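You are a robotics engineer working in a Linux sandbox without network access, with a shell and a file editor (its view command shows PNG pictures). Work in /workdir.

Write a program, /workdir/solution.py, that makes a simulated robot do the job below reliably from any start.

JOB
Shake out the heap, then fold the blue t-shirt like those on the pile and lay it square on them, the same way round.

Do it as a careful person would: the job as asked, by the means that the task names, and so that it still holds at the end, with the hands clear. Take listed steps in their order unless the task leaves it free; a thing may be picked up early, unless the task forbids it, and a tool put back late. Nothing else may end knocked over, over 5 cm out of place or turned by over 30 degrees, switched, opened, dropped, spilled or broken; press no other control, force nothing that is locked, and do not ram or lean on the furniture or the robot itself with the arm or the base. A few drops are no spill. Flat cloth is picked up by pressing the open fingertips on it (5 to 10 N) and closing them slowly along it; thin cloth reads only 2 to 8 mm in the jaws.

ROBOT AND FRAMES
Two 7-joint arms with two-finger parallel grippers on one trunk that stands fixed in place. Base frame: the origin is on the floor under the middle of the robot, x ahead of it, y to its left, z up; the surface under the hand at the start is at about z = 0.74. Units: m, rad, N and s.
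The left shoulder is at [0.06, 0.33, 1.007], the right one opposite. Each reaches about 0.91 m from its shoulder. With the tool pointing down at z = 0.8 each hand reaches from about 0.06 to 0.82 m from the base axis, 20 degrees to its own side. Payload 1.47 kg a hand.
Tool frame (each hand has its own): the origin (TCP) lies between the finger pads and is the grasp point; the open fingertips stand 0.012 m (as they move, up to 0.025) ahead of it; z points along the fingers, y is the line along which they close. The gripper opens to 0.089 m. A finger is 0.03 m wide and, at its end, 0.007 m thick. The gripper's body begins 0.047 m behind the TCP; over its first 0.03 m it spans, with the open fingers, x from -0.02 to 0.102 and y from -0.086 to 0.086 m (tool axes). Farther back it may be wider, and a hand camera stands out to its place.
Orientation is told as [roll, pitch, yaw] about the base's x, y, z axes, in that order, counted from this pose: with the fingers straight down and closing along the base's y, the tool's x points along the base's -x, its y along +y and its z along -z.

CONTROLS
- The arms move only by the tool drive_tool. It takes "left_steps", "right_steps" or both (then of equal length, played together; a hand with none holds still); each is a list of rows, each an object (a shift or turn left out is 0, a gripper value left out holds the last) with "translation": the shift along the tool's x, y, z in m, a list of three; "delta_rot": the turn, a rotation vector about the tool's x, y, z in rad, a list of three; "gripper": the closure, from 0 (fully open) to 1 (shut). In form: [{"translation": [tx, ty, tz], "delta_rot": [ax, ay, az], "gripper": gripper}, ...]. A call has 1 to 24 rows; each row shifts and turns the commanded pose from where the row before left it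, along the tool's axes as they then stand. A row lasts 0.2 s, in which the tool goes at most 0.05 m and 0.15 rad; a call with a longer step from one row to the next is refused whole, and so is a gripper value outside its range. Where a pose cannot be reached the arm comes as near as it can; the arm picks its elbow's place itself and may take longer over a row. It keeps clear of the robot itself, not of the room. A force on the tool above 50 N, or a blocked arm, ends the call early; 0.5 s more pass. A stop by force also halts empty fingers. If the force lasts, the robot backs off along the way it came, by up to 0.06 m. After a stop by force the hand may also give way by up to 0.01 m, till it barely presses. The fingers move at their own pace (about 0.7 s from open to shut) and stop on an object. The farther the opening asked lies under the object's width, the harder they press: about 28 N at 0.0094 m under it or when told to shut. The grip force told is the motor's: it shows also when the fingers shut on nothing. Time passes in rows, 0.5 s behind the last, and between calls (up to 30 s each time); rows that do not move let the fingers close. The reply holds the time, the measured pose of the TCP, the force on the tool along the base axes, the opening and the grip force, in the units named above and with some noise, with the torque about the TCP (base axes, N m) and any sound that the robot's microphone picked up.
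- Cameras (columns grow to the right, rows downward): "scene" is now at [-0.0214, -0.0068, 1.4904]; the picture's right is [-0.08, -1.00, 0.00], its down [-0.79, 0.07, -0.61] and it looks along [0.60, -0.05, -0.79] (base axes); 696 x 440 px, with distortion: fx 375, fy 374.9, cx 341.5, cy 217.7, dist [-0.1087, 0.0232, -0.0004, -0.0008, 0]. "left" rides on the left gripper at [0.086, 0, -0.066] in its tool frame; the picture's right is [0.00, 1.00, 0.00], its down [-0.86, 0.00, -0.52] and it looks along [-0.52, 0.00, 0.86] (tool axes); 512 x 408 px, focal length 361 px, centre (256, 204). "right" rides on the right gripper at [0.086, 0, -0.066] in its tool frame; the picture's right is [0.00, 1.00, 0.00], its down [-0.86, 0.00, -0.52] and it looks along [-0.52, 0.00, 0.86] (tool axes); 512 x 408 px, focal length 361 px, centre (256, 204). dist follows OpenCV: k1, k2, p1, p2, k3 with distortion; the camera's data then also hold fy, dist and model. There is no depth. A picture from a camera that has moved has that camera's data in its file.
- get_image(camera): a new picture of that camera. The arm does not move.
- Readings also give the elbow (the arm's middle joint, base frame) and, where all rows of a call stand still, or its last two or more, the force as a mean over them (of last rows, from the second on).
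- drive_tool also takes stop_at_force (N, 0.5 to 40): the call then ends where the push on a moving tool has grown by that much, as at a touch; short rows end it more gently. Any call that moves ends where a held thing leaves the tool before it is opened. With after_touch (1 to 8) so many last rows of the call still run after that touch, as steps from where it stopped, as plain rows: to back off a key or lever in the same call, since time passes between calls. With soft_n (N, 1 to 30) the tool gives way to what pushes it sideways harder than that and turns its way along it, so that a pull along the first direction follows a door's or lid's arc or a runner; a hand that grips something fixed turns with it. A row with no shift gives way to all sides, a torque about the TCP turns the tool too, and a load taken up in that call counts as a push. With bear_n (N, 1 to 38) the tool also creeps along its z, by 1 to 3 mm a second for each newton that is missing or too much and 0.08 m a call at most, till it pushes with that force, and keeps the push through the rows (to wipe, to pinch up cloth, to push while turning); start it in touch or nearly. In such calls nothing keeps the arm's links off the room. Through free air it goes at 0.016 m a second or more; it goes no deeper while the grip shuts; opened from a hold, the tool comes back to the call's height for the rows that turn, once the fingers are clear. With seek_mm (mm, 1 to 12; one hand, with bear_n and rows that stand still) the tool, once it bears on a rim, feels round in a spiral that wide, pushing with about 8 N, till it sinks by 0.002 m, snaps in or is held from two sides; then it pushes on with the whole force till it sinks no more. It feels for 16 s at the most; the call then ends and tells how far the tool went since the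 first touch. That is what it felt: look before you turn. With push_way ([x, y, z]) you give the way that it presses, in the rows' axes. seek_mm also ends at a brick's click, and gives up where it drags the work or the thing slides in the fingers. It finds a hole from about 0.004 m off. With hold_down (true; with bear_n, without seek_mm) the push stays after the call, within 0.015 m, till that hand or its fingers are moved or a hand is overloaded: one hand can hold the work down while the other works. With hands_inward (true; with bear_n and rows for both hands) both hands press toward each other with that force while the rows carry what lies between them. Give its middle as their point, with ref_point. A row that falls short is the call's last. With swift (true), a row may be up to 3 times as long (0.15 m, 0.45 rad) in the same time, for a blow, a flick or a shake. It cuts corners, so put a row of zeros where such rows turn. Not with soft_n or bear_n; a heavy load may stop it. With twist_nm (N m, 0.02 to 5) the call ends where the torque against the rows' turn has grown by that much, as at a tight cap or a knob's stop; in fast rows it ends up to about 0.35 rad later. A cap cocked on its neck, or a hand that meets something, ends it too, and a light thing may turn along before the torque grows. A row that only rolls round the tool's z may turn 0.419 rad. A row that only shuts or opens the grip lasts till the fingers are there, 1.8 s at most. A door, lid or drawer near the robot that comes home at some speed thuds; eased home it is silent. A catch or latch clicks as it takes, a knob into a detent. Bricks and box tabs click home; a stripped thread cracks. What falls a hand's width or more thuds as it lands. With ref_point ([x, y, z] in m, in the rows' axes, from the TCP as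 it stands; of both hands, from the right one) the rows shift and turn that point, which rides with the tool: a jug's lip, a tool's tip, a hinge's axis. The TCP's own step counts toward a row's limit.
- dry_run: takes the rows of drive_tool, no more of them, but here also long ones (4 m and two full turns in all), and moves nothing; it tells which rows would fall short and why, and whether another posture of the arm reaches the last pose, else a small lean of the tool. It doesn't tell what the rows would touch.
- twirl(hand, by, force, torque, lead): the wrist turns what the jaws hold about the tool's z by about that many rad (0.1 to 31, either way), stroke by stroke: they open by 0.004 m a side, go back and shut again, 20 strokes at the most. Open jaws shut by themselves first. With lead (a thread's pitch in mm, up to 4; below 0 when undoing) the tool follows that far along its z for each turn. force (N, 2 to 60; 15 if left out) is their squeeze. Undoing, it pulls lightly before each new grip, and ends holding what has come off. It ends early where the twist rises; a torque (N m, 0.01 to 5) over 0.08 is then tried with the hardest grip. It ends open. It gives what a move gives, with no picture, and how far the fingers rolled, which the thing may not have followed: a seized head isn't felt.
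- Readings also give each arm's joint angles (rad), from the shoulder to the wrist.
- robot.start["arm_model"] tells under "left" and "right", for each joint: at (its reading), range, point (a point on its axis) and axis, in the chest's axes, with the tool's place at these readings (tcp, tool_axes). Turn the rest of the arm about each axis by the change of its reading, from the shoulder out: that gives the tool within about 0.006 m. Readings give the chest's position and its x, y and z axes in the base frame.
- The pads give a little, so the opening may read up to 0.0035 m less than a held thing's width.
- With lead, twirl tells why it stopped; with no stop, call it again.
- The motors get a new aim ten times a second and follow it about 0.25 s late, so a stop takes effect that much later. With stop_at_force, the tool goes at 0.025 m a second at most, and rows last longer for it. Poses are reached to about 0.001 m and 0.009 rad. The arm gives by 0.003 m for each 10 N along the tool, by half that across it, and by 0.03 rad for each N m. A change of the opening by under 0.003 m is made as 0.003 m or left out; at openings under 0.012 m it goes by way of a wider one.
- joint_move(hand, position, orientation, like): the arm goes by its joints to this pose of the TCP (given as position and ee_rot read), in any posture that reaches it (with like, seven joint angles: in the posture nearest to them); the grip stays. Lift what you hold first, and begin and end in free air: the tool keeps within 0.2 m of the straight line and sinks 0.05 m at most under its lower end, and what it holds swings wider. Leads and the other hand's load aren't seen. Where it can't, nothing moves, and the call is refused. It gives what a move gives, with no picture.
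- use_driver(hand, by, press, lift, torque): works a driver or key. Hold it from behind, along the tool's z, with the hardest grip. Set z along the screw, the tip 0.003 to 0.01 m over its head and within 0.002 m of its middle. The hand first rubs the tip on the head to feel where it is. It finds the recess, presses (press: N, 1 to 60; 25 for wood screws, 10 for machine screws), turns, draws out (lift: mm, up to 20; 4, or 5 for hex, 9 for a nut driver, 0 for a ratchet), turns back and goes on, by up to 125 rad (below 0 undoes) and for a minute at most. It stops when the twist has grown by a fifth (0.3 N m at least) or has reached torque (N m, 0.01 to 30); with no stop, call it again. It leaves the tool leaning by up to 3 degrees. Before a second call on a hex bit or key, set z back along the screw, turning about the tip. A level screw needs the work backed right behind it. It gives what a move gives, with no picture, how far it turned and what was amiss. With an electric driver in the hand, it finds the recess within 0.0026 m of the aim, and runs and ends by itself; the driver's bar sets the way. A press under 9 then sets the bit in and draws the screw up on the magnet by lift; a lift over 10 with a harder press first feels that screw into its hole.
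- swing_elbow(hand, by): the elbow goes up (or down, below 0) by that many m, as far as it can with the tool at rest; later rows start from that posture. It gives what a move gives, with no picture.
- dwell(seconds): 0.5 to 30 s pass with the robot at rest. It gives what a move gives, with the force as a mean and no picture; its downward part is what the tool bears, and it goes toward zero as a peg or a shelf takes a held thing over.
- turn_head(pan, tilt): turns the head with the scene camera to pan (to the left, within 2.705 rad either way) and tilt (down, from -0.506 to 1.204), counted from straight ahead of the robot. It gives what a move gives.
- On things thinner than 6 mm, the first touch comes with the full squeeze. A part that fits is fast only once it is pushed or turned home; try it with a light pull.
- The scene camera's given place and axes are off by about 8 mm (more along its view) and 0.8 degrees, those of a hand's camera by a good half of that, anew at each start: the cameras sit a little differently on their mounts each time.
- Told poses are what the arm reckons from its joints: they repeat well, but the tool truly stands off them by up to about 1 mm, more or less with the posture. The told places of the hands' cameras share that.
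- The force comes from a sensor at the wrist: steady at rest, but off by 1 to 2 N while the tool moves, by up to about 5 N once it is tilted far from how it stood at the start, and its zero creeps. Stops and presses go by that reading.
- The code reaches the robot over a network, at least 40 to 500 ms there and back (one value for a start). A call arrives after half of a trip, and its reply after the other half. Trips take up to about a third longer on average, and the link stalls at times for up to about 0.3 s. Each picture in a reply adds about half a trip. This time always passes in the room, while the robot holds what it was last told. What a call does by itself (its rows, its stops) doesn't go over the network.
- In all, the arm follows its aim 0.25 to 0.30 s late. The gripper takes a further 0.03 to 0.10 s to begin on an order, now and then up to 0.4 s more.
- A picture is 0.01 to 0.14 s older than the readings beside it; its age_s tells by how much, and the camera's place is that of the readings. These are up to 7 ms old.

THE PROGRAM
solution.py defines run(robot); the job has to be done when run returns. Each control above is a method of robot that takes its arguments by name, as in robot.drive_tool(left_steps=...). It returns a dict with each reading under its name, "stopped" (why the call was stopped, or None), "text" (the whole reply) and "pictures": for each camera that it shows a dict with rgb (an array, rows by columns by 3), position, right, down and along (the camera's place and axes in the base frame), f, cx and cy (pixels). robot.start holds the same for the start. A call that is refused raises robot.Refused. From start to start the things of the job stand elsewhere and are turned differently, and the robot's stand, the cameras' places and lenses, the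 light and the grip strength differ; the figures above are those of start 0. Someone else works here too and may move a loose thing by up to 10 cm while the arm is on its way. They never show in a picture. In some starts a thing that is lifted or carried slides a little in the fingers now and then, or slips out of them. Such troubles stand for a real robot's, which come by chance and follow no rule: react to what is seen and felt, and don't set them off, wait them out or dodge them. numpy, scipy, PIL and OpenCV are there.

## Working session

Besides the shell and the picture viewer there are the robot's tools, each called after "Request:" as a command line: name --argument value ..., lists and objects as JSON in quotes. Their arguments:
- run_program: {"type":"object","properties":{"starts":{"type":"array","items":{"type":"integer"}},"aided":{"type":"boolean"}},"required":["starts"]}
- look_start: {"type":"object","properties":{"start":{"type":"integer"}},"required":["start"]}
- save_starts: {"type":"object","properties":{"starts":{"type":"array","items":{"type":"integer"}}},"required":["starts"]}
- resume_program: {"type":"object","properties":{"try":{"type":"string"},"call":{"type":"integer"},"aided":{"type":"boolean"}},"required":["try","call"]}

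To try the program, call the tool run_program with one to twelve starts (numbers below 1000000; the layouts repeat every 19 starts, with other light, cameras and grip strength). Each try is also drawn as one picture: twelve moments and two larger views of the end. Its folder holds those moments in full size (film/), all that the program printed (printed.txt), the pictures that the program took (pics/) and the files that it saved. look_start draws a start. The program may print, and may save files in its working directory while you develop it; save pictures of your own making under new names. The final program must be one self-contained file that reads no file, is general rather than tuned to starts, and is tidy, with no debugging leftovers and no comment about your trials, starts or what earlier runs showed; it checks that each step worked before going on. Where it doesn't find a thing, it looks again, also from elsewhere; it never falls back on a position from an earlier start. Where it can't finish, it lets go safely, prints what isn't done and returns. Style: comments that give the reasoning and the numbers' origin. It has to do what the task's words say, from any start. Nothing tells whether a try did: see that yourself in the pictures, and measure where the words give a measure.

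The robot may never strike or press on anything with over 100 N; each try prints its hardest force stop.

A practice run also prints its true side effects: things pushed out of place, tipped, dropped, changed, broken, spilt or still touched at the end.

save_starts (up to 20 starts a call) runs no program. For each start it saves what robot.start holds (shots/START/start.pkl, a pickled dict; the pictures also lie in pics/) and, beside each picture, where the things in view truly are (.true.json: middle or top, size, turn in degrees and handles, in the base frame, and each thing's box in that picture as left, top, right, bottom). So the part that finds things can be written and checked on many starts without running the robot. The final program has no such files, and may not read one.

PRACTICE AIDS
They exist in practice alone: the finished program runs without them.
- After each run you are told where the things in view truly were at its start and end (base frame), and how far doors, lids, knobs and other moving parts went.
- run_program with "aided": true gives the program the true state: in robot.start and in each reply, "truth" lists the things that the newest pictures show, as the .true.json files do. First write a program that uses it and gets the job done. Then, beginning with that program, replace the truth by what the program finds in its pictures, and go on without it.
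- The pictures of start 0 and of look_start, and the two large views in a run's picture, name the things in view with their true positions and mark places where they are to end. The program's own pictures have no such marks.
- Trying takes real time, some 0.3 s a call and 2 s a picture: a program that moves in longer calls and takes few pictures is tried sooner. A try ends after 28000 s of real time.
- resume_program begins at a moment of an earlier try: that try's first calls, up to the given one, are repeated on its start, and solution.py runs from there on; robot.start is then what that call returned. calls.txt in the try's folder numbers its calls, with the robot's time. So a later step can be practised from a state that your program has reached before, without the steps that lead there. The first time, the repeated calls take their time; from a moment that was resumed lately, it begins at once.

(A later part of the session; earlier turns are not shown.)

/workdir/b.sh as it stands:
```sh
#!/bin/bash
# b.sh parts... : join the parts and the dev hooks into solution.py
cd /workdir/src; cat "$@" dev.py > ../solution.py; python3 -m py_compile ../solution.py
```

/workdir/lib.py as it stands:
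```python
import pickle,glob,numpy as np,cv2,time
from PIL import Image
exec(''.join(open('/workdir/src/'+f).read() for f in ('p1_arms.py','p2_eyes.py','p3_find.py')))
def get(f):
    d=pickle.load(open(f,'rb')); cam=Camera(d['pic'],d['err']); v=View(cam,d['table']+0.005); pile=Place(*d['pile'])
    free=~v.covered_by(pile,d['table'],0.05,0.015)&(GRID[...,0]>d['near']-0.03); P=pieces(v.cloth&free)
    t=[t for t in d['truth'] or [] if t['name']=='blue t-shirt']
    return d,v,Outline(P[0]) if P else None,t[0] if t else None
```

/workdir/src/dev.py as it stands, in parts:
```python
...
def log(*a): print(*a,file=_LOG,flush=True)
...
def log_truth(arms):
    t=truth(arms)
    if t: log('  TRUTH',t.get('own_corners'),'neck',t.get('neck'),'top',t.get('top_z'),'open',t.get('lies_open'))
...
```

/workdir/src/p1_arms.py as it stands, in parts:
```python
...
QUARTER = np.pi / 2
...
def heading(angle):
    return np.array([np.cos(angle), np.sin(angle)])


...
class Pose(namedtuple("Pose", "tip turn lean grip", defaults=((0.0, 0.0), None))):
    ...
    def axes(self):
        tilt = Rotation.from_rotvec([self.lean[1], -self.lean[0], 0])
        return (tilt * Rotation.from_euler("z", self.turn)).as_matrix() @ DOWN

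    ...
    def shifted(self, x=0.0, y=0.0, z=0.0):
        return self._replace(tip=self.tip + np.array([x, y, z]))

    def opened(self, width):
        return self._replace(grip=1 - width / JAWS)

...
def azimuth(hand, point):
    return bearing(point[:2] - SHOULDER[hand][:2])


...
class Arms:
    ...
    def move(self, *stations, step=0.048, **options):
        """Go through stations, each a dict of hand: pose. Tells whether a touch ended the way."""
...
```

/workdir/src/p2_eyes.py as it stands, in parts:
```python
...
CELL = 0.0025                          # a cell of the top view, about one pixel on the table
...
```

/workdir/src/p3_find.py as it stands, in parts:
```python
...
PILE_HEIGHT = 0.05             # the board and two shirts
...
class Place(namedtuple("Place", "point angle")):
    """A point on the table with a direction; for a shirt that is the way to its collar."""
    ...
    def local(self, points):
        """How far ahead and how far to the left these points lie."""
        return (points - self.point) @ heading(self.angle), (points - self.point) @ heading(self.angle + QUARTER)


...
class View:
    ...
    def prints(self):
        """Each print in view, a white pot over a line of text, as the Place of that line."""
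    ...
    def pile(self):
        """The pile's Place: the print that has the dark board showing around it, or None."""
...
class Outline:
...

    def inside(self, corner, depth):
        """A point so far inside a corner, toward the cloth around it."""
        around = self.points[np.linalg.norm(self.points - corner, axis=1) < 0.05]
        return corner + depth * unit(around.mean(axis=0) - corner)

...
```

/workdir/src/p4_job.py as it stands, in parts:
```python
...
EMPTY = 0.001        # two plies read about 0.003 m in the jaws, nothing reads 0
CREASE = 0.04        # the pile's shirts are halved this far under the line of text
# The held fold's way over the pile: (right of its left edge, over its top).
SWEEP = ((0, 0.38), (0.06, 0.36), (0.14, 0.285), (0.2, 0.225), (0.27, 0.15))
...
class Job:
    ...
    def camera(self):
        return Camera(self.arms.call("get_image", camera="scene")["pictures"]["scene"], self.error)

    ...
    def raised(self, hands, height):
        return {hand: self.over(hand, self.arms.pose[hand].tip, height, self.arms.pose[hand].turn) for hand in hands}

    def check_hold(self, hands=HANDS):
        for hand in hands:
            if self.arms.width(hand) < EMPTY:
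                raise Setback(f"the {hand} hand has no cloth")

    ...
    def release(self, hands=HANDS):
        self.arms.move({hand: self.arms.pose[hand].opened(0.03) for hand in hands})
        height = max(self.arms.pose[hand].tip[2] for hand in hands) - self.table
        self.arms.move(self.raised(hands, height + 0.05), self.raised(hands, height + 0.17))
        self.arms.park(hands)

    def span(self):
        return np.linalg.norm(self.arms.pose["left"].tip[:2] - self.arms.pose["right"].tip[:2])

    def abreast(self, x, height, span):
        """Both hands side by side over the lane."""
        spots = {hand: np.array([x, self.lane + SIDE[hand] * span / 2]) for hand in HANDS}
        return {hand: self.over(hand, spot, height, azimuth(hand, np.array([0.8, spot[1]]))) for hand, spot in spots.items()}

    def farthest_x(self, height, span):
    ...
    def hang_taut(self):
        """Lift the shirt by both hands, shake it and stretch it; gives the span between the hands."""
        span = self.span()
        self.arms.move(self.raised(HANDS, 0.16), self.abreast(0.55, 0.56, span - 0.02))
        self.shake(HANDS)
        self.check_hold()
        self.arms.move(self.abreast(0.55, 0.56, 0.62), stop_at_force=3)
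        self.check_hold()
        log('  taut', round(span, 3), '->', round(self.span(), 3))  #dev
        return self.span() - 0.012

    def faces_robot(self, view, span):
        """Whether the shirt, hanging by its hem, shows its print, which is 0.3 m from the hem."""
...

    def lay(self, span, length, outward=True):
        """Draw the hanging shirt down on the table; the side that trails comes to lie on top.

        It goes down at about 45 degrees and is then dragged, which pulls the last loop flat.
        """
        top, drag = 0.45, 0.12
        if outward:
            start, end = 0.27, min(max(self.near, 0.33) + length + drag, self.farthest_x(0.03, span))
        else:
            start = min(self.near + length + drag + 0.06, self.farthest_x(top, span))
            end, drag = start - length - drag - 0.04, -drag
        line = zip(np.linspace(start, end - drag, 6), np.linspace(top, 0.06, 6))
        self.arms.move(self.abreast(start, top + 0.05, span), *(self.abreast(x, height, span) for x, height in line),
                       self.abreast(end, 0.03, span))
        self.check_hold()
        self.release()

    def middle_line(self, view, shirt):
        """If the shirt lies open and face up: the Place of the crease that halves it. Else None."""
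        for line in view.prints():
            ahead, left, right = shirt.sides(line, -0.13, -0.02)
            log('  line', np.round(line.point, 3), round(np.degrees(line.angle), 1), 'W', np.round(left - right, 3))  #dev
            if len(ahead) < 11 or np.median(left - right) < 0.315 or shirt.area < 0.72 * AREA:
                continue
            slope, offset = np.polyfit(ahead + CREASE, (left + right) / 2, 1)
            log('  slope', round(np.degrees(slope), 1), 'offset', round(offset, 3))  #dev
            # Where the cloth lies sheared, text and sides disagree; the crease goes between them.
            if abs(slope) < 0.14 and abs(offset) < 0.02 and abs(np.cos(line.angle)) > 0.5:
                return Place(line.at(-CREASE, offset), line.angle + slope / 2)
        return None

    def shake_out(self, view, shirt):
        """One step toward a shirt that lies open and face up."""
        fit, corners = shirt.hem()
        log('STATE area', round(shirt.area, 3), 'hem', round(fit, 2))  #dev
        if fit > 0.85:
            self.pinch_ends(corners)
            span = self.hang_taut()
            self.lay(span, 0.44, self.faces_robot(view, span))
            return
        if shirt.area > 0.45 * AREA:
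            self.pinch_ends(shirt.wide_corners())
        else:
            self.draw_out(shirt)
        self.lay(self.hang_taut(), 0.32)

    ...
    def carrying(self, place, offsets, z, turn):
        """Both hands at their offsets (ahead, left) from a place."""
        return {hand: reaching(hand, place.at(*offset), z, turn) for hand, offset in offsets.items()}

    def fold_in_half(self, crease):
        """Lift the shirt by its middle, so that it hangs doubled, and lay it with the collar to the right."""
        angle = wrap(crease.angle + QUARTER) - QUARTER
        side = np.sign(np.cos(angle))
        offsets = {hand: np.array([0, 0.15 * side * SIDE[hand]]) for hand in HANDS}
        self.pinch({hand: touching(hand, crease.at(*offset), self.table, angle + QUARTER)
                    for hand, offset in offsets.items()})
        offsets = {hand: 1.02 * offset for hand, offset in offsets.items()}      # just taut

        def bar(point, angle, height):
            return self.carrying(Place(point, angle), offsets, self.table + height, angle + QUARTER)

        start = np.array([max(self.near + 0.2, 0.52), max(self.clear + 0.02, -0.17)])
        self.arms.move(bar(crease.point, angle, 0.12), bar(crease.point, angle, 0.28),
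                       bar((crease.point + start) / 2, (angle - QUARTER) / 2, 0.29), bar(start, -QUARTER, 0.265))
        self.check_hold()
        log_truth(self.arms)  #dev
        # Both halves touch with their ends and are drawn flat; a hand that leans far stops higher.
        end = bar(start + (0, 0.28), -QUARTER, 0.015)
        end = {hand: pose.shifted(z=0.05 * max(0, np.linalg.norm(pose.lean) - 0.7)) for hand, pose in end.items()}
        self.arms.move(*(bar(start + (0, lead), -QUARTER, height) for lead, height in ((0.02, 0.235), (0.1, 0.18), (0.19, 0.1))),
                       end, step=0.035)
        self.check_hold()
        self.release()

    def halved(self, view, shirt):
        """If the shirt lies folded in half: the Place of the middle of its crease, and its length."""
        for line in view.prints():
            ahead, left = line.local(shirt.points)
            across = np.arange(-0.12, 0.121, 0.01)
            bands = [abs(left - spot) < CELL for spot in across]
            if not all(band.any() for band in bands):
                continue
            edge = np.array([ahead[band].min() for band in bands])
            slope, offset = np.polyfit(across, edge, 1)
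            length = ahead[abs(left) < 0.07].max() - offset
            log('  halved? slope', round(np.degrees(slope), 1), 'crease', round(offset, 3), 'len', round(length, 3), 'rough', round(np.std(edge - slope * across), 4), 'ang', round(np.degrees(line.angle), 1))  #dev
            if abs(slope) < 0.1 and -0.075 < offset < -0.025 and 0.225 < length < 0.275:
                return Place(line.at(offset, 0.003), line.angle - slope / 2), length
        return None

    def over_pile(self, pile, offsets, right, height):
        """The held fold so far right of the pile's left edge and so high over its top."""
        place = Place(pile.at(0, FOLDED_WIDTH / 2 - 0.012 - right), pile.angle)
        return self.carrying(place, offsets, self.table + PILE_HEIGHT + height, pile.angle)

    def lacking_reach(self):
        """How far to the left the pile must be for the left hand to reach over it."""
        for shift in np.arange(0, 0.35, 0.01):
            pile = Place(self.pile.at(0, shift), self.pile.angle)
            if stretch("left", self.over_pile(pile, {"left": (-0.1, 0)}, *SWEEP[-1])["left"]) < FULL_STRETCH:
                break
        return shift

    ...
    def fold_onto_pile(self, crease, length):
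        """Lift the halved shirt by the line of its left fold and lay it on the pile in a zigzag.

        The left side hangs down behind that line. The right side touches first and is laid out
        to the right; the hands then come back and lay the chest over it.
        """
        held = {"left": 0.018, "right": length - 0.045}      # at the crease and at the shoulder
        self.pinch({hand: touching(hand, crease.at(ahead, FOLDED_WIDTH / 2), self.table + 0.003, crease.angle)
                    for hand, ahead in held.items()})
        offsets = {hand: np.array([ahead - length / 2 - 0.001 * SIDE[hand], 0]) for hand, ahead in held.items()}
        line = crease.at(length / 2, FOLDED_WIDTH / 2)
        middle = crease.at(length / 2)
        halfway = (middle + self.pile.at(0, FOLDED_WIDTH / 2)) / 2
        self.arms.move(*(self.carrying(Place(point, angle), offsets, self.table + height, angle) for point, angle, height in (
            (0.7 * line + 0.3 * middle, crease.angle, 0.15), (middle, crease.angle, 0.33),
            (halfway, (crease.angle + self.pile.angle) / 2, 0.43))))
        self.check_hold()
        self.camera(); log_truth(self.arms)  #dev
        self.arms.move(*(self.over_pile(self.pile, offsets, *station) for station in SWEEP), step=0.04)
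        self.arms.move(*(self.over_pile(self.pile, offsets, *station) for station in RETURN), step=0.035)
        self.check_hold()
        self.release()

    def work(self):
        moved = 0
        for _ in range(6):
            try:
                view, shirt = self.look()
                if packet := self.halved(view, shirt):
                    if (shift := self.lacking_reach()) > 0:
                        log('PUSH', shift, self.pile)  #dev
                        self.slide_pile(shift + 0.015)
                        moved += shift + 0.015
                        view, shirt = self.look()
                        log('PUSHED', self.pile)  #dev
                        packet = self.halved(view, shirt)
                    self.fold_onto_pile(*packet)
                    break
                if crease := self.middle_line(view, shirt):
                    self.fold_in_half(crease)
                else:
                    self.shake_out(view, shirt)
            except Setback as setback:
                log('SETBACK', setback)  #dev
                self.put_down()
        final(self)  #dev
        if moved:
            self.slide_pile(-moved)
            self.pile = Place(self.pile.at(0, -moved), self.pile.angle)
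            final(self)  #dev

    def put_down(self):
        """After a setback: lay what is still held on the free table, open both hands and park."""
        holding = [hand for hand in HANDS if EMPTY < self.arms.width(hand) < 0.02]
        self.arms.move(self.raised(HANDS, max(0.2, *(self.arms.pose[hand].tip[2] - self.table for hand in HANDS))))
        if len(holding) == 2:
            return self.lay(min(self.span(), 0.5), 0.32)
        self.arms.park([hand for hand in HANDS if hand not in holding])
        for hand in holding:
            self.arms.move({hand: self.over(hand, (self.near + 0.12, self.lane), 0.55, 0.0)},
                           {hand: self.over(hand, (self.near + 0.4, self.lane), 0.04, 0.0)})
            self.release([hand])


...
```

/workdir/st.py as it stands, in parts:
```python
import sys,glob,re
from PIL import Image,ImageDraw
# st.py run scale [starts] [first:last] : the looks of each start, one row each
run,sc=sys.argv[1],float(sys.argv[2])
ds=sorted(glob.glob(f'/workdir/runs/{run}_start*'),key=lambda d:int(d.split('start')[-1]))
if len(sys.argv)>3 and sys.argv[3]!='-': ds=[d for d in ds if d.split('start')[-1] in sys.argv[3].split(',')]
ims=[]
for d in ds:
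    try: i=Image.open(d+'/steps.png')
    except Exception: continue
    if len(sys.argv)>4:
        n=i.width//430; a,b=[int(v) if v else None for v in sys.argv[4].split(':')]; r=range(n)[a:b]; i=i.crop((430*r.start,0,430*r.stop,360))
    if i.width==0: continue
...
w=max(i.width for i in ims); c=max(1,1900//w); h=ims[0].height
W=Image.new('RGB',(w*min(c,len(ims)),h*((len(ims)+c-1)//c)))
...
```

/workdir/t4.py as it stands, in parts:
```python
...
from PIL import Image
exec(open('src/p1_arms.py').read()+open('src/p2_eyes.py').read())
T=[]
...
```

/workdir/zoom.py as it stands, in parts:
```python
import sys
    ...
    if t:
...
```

```bash
cd /workdir; python3 - <<'E'
import re
p='src/p4_job.py'; s=open(p).read()
def rep(a,b,cnt=1):
    global s
    assert s.count(a)>=1,a
    s=s.replace(a,b)
rep('CREASE = 0.04        # the pile\'s shirts are halved this far under the line of text','CREASE = 0.06        # the middle of the shirt\'s length lies this far under the line of text')
rep('''        height = max(self.arms.pose[hand].tip[2] for hand in hands) - self.table
        self.arms.move(self.raised(hands, height + 0.05), self.raised(hands, height + 0.17))
''','''        self.arms.move({hand: self.arms.pose[hand].drawn_back(0.15).shifted(z=0.05) for hand in hands})
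''')
a=s.index('        top, drag = 0.45, 0.12'); b=s.index('        self.check_hold()\n        self.release()\n\n    def middle_line')
s=s[:a]+'''        near = max(self.near, 0.33)
        if outward:
            start, end, drag = 0.27, min(near + length + 0.02, self.farthest_x(0.03, span)), 0.09
        else:
            start, end, drag = min(near + length + 0.16, self.farthest_x(length + 0.05, span)), near + 0.06, -0.08
        line = zip(np.linspace(start, end - drag, 6), np.linspace(length, 0.06, 6))
        self.arms.move(self.abreast(start, length + 0.05, span), *(self.abreast(x, height, span) for x, height in line),
                       self.abreast(end, 0.03, span))
'''+s[b:]
rep('self.lay(span, 0.44, self.faces_robot(view, span))','self.lay(span, 0.45, self.faces_robot(view, span))')
rep('self.lay(self.hang_taut(), 0.32)','self.lay(self.hang_taut(), 0.36, outward=False)')
rep('def lay(self, span, length, outward=True):','def lay(self, span, length, outward):')
rep('return self.lay(min(self.span(), 0.5), 0.32)','return self.lay(min(self.span(), 0.5), 0.36, outward=False)')
rep('start = np.array([max(self.near + 0.2, 0.52), max(self.clear + 0.02, -0.17)])','start = np.array([max(self.near + 0.18, 0.52), max(self.clear, -0.17)])')
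rep('-0.075 < offset < -0.025 and 0.225 < length < 0.275','-0.08 < offset < -0.035 and 0.22 < length < 0.27')
rep('''        for line in view.prints():
            ahead, left, right = shirt.sides''','''        for line in shirt.own(view.prints()):
            ahead, left, right = shirt.sides''')
rep('''        for line in view.prints():
            ahead, left = line.local(shirt.points)''','''        for line in shirt.own(view.prints()):
            ahead, left = line.local(shirt.points)''')
rep('''        return self.carrying(place, offsets, self.table + PILE_HEIGHT + height, pile.angle)
''','''        poses = self.carrying(place, offsets, self.table + PILE_HEIGHT + height, pile.angle)
        # The left hand must pass under the right forearm: both lean so that their wrists part.
        left, right = poses["left"], poses["right"]
        slant = max(np.linalg.norm(left.lean), 0.7) * heading(azimuth("left", left.tip))
        return {"left": left._replace(lean=slant),
                "right": right._replace(lean=right.lean + min(2 * height, 0.3) * heading(pile.angle + QUARTER))}
''')
rep('''self.over_pile(pile, {"left": (-0.1, 0)}, *SWEEP[-1])''','''self.over_pile(pile, {"left": (-0.108, 0), "right": (0.085, 0)}, *SWEEP[-1])''')
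rep('held = {"left": 0.018, "right": length - 0.045}','held = {"left": 0.013, "right": length - 0.04}')
rep('''        self.check_hold()
        self.camera(); log_truth(self.arms)  #dev
''','''        self.check_hold()
        self.camera(); log_truth(self.arms)  #dev
        if variant(self) % 2:  #dev
            log('VARIANT shake'); rest = dict(self.arms.pose); dip = {h: p.shifted(z=-0.05) for h, p in rest.items()}  #dev
            self.arms.move(*[dip, rest] * 3, step=0.14, swift=True); self.camera(); log_truth(self.arms)  #dev
''')
rep('for _ in range(6):','for _ in range(7):')
open(p,'w').write(s)

p='src/p1_arms.py'; s=open(p).read()
rep('''    def opened(self, width):''','''    def drawn_back(self, way):
        return self._replace(tip=self.tip - way * self.axes[:, 2])

    def opened(self, width):''')
open(p,'w').write(s)

p='src/p3_find.py'; s=open(p).read()
rep('''    def inside(self, corner, depth):''','''    def own(self, places):
        """Those of the places that lie on the shirt."""
        return [place for place in places if np.linalg.norm(self.points - place.point, axis=1).min() < 2 * CELL]

    def inside(self, corner, depth):''')
open(p,'w').write(s)
open('src/dev.py','a').write('''
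def variant(job):
    return int(round(job.arms.robot.start['left_position'][0]*1e4))
''')
E
./b.sh p1_arms.py p2_eyes.py p3_find.py p4_job.py
cat > lg.sh <<'E'
#!/bin/bash
# lg.sh run [pattern]: short digest of the logs
for d in $(ls -d /workdir/runs/$1_start* | sort -t t -k3 -n); do echo "== ${d##*start}: $(grep -E "${2:-STATE|SETBACK|print share|  slope|halved\? .* len 0.[12]|PUSH |VARIANT|!! .*(short|blocked)}" $d/log.txt | cut -c1-130 | sed 's/^ *//; s/Place.*//' | tr '\n' '|')"; done
E
chmod +x lg.sh
```

```text
(no output)
```

Request:
run_program --starts '[19,20,21,23,25,26,30,31,33,34,35,36]' --aided true

```text
start 19: the program ran to its end; ended at 210 s after 94 calls; force stops 0; side effects: none; picture: runs/029_start19/film.png
truly, at the start (base frame, m): blue t-shirt middle [0.54, -0.007, 0.775], its own corners (two of the hem, then the upper outer ends) [[0.538, -0.072, 0.741], [0.515, -0.007, 0.741], [0.593, 0.087, 0.741], [0.585, -0.001, 0.741]], the middle of its top edge [0.567, -0.002, 0.816], 17% lying open; folded blue t-shirt middle [0.559, -0.37, 0.78], turned -113.0 degrees
truly, at the end (base frame, m): blue t-shirt middle [0.563, 0.254, 0.745], its own corners (two of the hem, then the upper outer ends) [[0.822, 0.115, 0.743], [0.803, 0.417, 0.742], [0.407, 0.411, 0.741], [0.498, 0.044, 0.741]], the middle of its top edge [0.346, 0.245, 0.722], 88% lying open; folded blue t-shirt middle [0.559, -0.37, 0.78], turned -113.0 degrees; folded blue t-shirt middle [0.57, -0.367, 0.759], turned -115.0 degrees; shirt board middle [0.566, -0.37, 0.744], turned -114.0 degrees

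start 20: the program ran to its end; ended at 189 s after 74 calls; force stops 0; side effects: none; picture: runs/029_start20/film.png
truly, at the start (base frame, m): blue t-shirt middle [0.546, 0.014, 0.775], its own corners (two of the hem, then the upper outer ends) [[0.593, -0.032, 0.741], [0.529, -0.004, 0.741], [0.512, 0.116, 0.741], [0.572, 0.051, 0.741]], the middle of its top edge [0.56, 0.037, 0.816], 17% lying open; folded blue t-shirt middle [0.45, -0.347, 0.78], turned -102.0 degrees; folded blue t-shirt middle [0.46, -0.35, 0.759], turned -104.0 degrees; shirt board middle [0.456, -0.346, 0.744], turned -103.0 degrees
truly, at the end (base frame, m): blue t-shirt middle [0.403, -0.347, 0.803], its own corners (two of the hem, then the upper outer ends) [[0.375, -0.39, 0.809], [0.39, -0.331, 0.797], [0.436, -0.313, 0.798], [0.454, -0.359, 0.796]], the middle of its top edge [0.563, -0.377, 0.792], 33% lying open; folded blue t-shirt middle [0.45, -0.347, 0.78], turned -102.0 degrees; folded blue t-shirt middle [0.46, -0.35, 0.759], turned -104.0 degrees; shirt board middle [0.456, -0.346, 0.744], turned -103.0 degrees

start 21: the program ran to its end; ended at 227 s after 94 calls; force stops 0; side effects: none; picture: runs/029_start21/film.png
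truly, at the start (base frame, m): blue t-shirt middle [0.643, -0.052, 0.775], its own corners (two of the hem, then the upper outer ends) [[0.672, -0.11, 0.741], [0.621, -0.064, 0.741], [0.643, 0.056, 0.741], [0.679, -0.025, 0.741]], the middle of its top edge [0.663, -0.034, 0.816], 17% lying open; folded blue t-shirt middle [0.552, -0.362, 0.78], turned -90.0 degrees
truly, at the end (base frame, m): blue t-shirt middle [0.573, 0.241, 0.744], its own corners (two of the hem, then the upper outer ends) [[0.829, 0.105, 0.742], [0.822, 0.409, 0.745], [0.441, 0.496, 0.747], [0.483, 0.052, 0.741]], the middle of its top edge [0.35, 0.232, 0.732], 93% lying open; folded blue t-shirt middle [0.552, -0.362, 0.78], turned -90.0 degrees; folded blue t-shirt middle [0.56, -0.359, 0.759], turned -93.0 degrees; shirt board middle [0.557, -0.359, 0.744], turned -92.0 degrees

start 23: the program ran to its end; ended at 217 s after 74 calls; force stops 0; side effects: none; picture: runs/029_start23/film.png
truly, at the start (base frame, m): blue t-shirt middle [0.413, -0.01, 0.775], its own corners (two of the hem, then the upper outer ends) [[0.43, -0.073, 0.741], [0.39, -0.017, 0.741], [0.437, 0.095, 0.741], [0.455, 0.009, 0.741]], the middle of its top edge [0.437, 0.003, 0.816], 17% lying open; folded blue t-shirt middle [0.431, -0.336, 0.78], turned -97.0 degrees; folded blue t-shirt middle [0.44, -0.339, 0.759], turned -100.0 degrees; shirt board middle [0.436, -0.334, 0.744], turned -98.0 degrees
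truly, at the end (base frame, m): blue t-shirt middle [0.412, -0.345, 0.8], its own corners (two of the hem, then the upper outer ends) [[0.511, -0.293, 0.797], [0.457, -0.372, 0.796], [0.452, -0.32, 0.791], [0.448, -0.363, 0.804]], the middle of its top edge [0.554, -0.346, 0.791], 34% lying open; folded blue t-shirt middle [0.433, -0.343, 0.78], turned -96.0 degrees; folded blue t-shirt middle [0.441, -0.341, 0.759], turned -99.0 degrees; shirt board middle [0.436, -0.334, 0.744], turned -98.0 degrees

start 25: the program ran to its end; ended at 233 s after 91 calls; force stops 0; side effects: none; picture: runs/029_start25/film.png
truly, at the start (base frame, m): blue t-shirt middle [0.549, -0.273, 0.775], its own corners (two of the hem, then the upper outer ends) [[0.574, -0.333, 0.741], [0.526, -0.283, 0.741], [0.558, -0.166, 0.741], [0.587, -0.249, 0.741]], the middle of its top edge [0.571, -0.257, 0.816], 17% lying open; folded blue t-shirt middle [0.437, -0.57, 0.78], turned -94.0 degrees; folded blue t-shirt middle [0.447, -0.57, 0.759], turned -97.0 degrees; shirt board middle [0.443, -0.567, 0.744], turned -95.0 degrees
truly, at the end (base frame, m): blue t-shirt middle [0.421, -0.56, 0.802], its own corners (two of the hem, then the upper outer ends) [[0.523, -0.514, 0.792], [0.489, -0.602, 0.792], [0.44, -0.54, 0.791], [0.457, -0.567, 0.794]], the middle of its top edge [0.559, -0.567, 0.792], 33% lying open; folded blue t-shirt middle [0.439, -0.566, 0.78], turned -94.0 degrees; folded blue t-shirt middle [0.449, -0.566, 0.759], turned -96.0 degrees; shirt board middle [0.445, -0.564, 0.744], turned -95.0 degrees

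start 26: the program ran to its end; ended at 212 s after 94 calls; force stops 0; side effects: none; picture: runs/029_start26/film.png
truly, at the start (base frame, m): blue t-shirt middle [0.651, -0.083, 0.775], its own corners (two of the hem, then the upper outer ends) [[0.672, -0.144, 0.741], [0.628, -0.091, 0.741], [0.666, 0.024, 0.741], [0.691, -0.061, 0.741]], the middle of its top edge [0.674, -0.068, 0.816], 17% lying open; folded blue t-shirt middle [0.544, -0.357, 0.78], turned -85.0 degrees; folded blue t-shirt middle [0.556, -0.349, 0.759], turned -88.0 degrees; shirt board middle [0.549, -0.354, 0.744], turned -87.0 degrees
truly, at the end (base frame, m): blue t-shirt middle [0.573, 0.259, 0.744], its own corners (two of the hem, then the upper outer ends) [[0.829, 0.114, 0.742], [0.819, 0.429, 0.742], [0.486, 0.462, 0.741], [0.46, -0.003, 0.741]], the middle of its top edge [0.349, 0.257, 0.733], 94% lying open; folded blue t-shirt middle [0.544, -0.357, 0.78], turned -85.0 degrees; folded blue t-shirt middle [0.556, -0.349, 0.759], turned -88.0 degrees; shirt board middle [0.549, -0.354, 0.744], turned -87.0 degrees

start 30: the program ran to its end; ended at 231 s after 89 calls; force stops 0; side effects: none; picture: runs/029_start30/film.png
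truly, at the start (base frame, m): blue t-shirt middle [0.535, -0.099, 0.775], its own corners (two of the hem, then the upper outer ends) [[0.557, -0.161, 0.741], [0.512, -0.108, 0.741], [0.55, 0.008, 0.741], [0.575, -0.077, 0.741]], the middle of its top edge [0.558, -0.084, 0.816], 17% lying open; folded blue t-shirt middle [0.469, -0.439, 0.78], turned -72.0 degrees; folded blue t-shirt middle [0.478, -0.426, 0.759], turned -74.0 degrees
truly, at the end (base frame, m): blue t-shirt middle [0.459, -0.443, 0.802], its own corners (two of the hem, then the upper outer ends) [[0.533, -0.361, 0.792], [0.536, -0.438, 0.792], [0.47, -0.406, 0.791], [0.503, -0.46, 0.803]], the middle of its top edge [0.585, -0.388, 0.79], 32% lying open; folded blue t-shirt middle [0.47, -0.437, 0.78], turned -70.0 degrees; folded blue t-shirt middle [0.479, -0.425, 0.759], turned -72.0 degrees; shirt board middle [0.475, -0.432, 0.744], turned -71.0 degrees

start 31: the program ran to its end; ended at 247 s after 94 calls; force stops 0; side effects: none; picture: runs/029_start31/film.png
truly, at the start (base frame, m): blue t-shirt middle [0.584, 0.042, 0.775], its own corners (two of the hem, then the upper outer ends) [[0.619, -0.013, 0.741], [0.563, 0.028, 0.741], [0.574, 0.149, 0.741], [0.617, 0.072, 0.741]], the middle of its top edge [0.603, 0.061, 0.816], 17% lying open; folded blue t-shirt middle [0.514, -0.293, 0.78], turned -71.0 degrees; folded blue t-shirt middle [0.523, -0.281, 0.759], turned -73.0 degrees; shirt board middle [0.519, -0.289, 0.744], turned -72.0 degrees
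truly, at the end (base frame, m): blue t-shirt middle [0.543, 0.298, 0.745], its own corners (two of the hem, then the upper outer ends) [[0.795, 0.145, 0.742], [0.792, 0.453, 0.742], [0.437, 0.542, 0.742], [0.479, 0.104, 0.741]], the middle of its top edge [0.319, 0.291, 0.742], 92% lying open; folded blue t-shirt middle [0.514, -0.293, 0.78], turned -71.0 degrees

start 33: the program ran to its end; ended at 201 s after 76 calls; force stops 0; side effects: none; picture: runs/029_start33/film.png
truly, at the start (base frame, m): blue t-shirt middle [0.563, 0.158, 0.775], its own corners (two of the hem, then the upper outer ends) [[0.583, 0.096, 0.741], [0.54, 0.15, 0.741], [0.582, 0.264, 0.741], [0.604, 0.179, 0.741]], the middle of its top edge [0.587, 0.172, 0.816], 17% lying open; folded blue t-shirt middle [0.47, -0.216, 0.78], turned -100.0 degrees; folded blue t-shirt middle [0.479, -0.22, 0.759], turned -102.0 degrees; shirt board middle [0.475, -0.214, 0.744], turned -101.0 degrees
truly, at the end (base frame, m): blue t-shirt middle [0.423, -0.224, 0.798], its own corners (two of the hem, then the upper outer ends) [[0.412, -0.261, 0.796], [0.373, -0.25, 0.802], [0.449, -0.198, 0.791], [0.493, -0.23, 0.797]], the middle of its top edge [0.587, -0.244, 0.792], 35% lying open

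start 34: the program ran to its end; ended at 228 s after 89 calls; force stops 0; side effects: none; picture: runs/029_start34/film.png
truly, at the start (base frame, m): blue t-shirt middle [0.572, -0.01, 0.775], its own corners (two of the hem, then the upper outer ends) [[0.598, -0.069, 0.741], [0.549, -0.02, 0.741], [0.577, 0.098, 0.741], [0.609, 0.016, 0.741]], the middle of its top edge [0.593, 0.007, 0.816], 17% lying open; folded blue t-shirt middle [0.474, -0.378, 0.78], turned -67.0 degrees; folded blue t-shirt middle [0.482, -0.368, 0.759], turned -70.0 degrees; shirt board middle [0.478, -0.373, 0.744], turned -68.0 degrees
truly, at the end (base frame, m): blue t-shirt middle [0.434, -0.406, 0.795], its own corners (two of the hem, then the upper outer ends) [[0.452, -0.47, 0.796], [0.345, -0.436, 0.761], [0.467, -0.349, 0.791], [0.505, -0.382, 0.796]], the middle of its top edge [0.583, -0.322, 0.792], 37% lying open; folded blue t-shirt middle [0.483, -0.369, 0.759], turned -68.0 degrees; shirt board middle [0.479, -0.373, 0.744], turned -67.0 degrees

start 35: the program ran to its end; ended at 203 s after 76 calls; force stops 0; side effects: none; picture: runs/029_start35/film.png
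truly, at the start (base frame, m): blue t-shirt middle [0.533, 0.03, 0.775], its own corners (two of the hem, then the upper outer ends) [[0.569, -0.024, 0.741], [0.512, 0.016, 0.741], [0.519, 0.137, 0.741], [0.565, 0.062, 0.741]], the middle of its top edge [0.551, 0.05, 0.816], 17% lying open; folded blue t-shirt middle [0.381, -0.335, 0.78], turned -90.0 degrees; folded blue t-shirt middle [0.39, -0.332, 0.759], turned -93.0 degrees; shirt board middle [0.387, -0.332, 0.744], turned -91.0 degrees
truly, at the end (base frame, m): blue t-shirt middle [0.327, -0.348, 0.793], its own corners (two of the hem, then the upper outer ends) [[0.304, -0.41, 0.797], [0.233, -0.328, 0.747], [0.383, -0.313, 0.792], [0.401, -0.346, 0.796]], the middle of its top edge [0.501, -0.339, 0.792], 38% lying open; folded blue t-shirt middle [0.381, -0.343, 0.78], turned -91.0 degrees; folded blue t-shirt middle [0.39, -0.334, 0.759], turned -93.0 degrees; shirt board middle [0.387, -0.332, 0.744], turned -91.0 degrees

start 36: the program ran to its end; ended at 188 s after 72 calls; force stops 0; side effects: none; picture: runs/029_start36/film.png
truly, at the start (base frame, m): blue t-shirt middle [0.639, 0.185, 0.775], its own corners (two of the hem, then the upper outer ends) [[0.653, 0.121, 0.741], [0.615, 0.179, 0.741], [0.666, 0.289, 0.741], [0.681, 0.202, 0.741]], the middle of its top edge [0.663, 0.197, 0.816], 17% lying open; folded blue t-shirt middle [0.579, -0.185, 0.78], turned -75.0 degrees; folded blue t-shirt middle [0.589, -0.172, 0.759], turned -78.0 degrees; shirt board middle [0.584, -0.181, 0.744], turned -77.0 degrees
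truly, at the end (base frame, m): blue t-shirt middle [0.611, 0.179, 0.744], its own corners (two of the hem, then the upper outer ends) [[0.875, 0.024, 0.742], [0.857, 0.356, 0.743], [0.453, 0.348, 0.744], [0.466, -0.011, 0.741]], the middle of its top edge [0.389, 0.164, 0.742], 91% lying open
```

```bash
cd /workdir; ./lg.sh 029; python3 st.py 029 0.55 19,21,31,36,20,34 1:
```

```text
== 19: STATE area 0.033 hem 0.61|STATE area 0.125 hem 1.0|print share 0.49|slope -69.8 offset 0.298|STATE area 0.157 hem 1.0|print share 0.43|STATE area 0.102 hem 1.0|print share 0.52|STATE area 0.094 hem 0.98|SETBACK the right hand cannot reach the cloth|STATE area 0.094 hem 0.98|SETBACK the right hand cannot reach the cloth|STATE area 0.094 hem 0.98|SETBACK the right hand cannot reach the cloth|!! None ['right hand out of reach, approached as far as the arm can: row 17 (row 17: joint 7 at its end (1 is at the shoulder);|
== 20: STATE area 0.034 hem 0.6|STATE area 0.125 hem 1.0|print share 0.43|slope -0.4 offset 0.005|halved? slope -0.8 crease -0.071 len 0.267 rough 0.0014 ang -89.7|
== 21: STATE area 0.034 hem 0.63|STATE area 0.125 hem 1.0|print share 0.43|STATE area 0.098 hem 1.0|print share 0.47|STATE area 0.102 hem 0.99|print share 0.44|STATE area 0.102 hem 0.98|SETBACK the right hand cannot reach the cloth|STATE area 0.102 hem 0.98|SETBACK the right hand cannot reach the cloth|STATE area 0.102 hem 0.98|SETBACK the right hand cannot reach the cloth|!! None ['right hand out of reach, approached as far as the arm can: row 17 (row 17: joint 7 at its end (1 is at the shoulder);|
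== 23: STATE area 0.032 hem 0.59|STATE area 0.124 hem 1.0|print share 0.39|slope -0.7 offset 0.004|halved? slope 1.5 crease -0.07 len 0.264 rough 0.0019 ang -89.5|
== 25: STATE area 0.036 hem 0.61|STATE area 0.126 hem 1.0|print share 0.37|slope -1.1 offset 0.005|halved? slope 0.8 crease -0.068 len 0.262 rough 0.002 ang -88.9|PUSH 0.18 |halved? slope 0.7 crease -0.068 len 0.261 rough 0.0019 ang -88.9|VARIANT shake|
== 26: STATE area 0.034 hem 0.64|STATE area 0.125 hem 1.0|print share 0.41|STATE area 0.107 hem 1.0|print share 0.43|STATE area 0.104 hem 1.0|print share 0.44|STATE area 0.101 hem 0.99|SETBACK the right hand cannot reach the cloth|STATE area 0.102 hem 0.99|SETBACK the right hand cannot reach the cloth|STATE area 0.102 hem 0.99|SETBACK the right hand cannot reach the cloth|!! None ['right hand out of reach, approached as far as the arm can: row 17 (row 17: joint 7 at its end (1 is at the shoulder);|
== 30: STATE area 0.034 hem 0.62|STATE area 0.126 hem 1.0|print share 0.41|slope -0.1 offset 0.002|halved? slope 0.1 crease -0.065 len 0.259 rough 0.0014 ang -89.9|PUSH 0.12 |halved? slope 0.2 crease -0.065 len 0.259 rough 0.0016 ang -89.9|
== 31: STATE area 0.034 hem 0.62|STATE area 0.126 hem 1.0|print share 0.43|STATE area 0.102 hem 1.0|print share 0.42|STATE area 0.103 hem 1.0|print share 0.43|STATE area 0.1 hem 0.99|SETBACK the right hand cannot reach the cloth|STATE area 0.1 hem 0.99|SETBACK the right hand cannot reach the cloth|STATE area 0.1 hem 0.99|SETBACK the right hand cannot reach the cloth|!! None ['right hand out of reach, approached as far as the arm can: row 17 (row 17: joint 7 at its end (1 is at the shoulder);|
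== 33: STATE area 0.034 hem 0.63|STATE area 0.126 hem 1.0|print share 0.51|slope -1.4 offset 0.002|halved? slope -0.6 crease -0.071 len 0.266 rough 0.0015 ang -89.9|VARIANT shake|
== 34: STATE area 0.034 hem 0.62|STATE area 0.125 hem 1.0|print share 0.39|slope -0.5 offset 0.006|halved? slope -1.5 crease -0.071 len 0.265 rough 0.0009 ang -89.0|PUSH 0.07 |halved? slope -1.6 crease -0.071 len 0.265 rough 0.0009 ang -89.0|
== 35: STATE area 0.034 hem 0.61|STATE area 0.129 hem 1.0|print share 0.39|slope -1.2 offset 0.004|halved? slope -0.2 crease -0.074 len 0.269 rough 0.0015 ang -89.7|VARIANT shake|
== 36: STATE area 0.035 hem 0.63|STATE area 0.127 hem 1.0|print share 0.43|STATE area 0.1 hem 1.0|SETBACK the right hand cannot reach the cloth|STATE area 0.1 hem 1.0|SETBACK the right hand cannot reach the cloth|STATE area 0.1 hem 1.0|SETBACK the right hand cannot reach the cloth|STATE area 0.1 hem 1.0|SETBACK the right hand cannot reach the cloth|STATE area 0.1 hem 1.0|SETBACK the right hand cannot reach the cloth|!! None ['right hand out of reach, approached as far as the arm can: row 16 (row 16: the arm is stretched; short by 0.012 m and|
(1655, 1188)
```

View /workdir/pics/s.png

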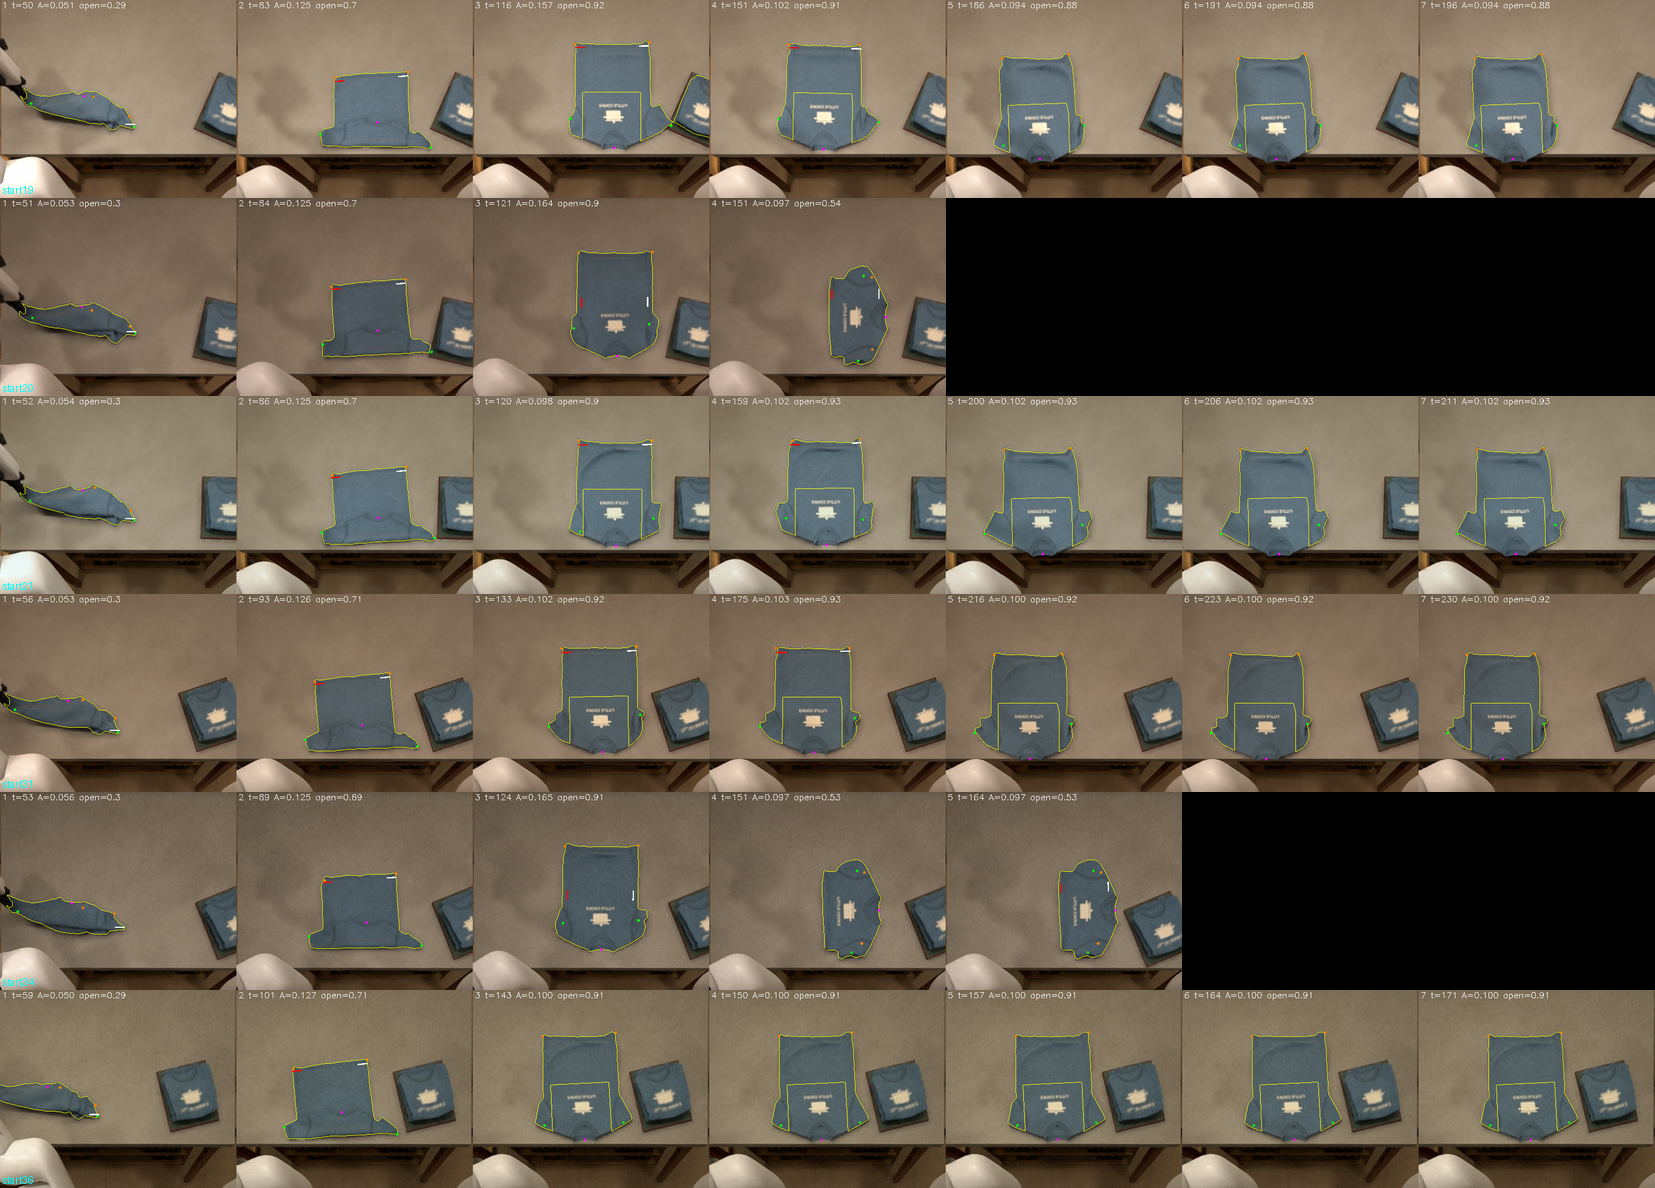

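```bash
cd /workdir; python3 zoom.py 0.0015 0.285 runs/029_start{20,23,25,30}/look03.pkl runs/029_start{20,23,25,30}/look04.pkl; cp pics/s.png pics/s1.png; python3 fin.py 029 20,23,25,30,33,34,35; python3 - <<'E'
from PIL import Image
a=Image.open('/workdir/pics/s1.png'); b=Image.open('/workdir/pics/s.png')
W=Image.new('RGB',(max(a.width,b.width),a.height+b.height)); W.paste(a,(0,0)); W.paste(b,(0,a.height)); W.save('/workdir/pics/s.png')
E
```

```text
(no output)
```

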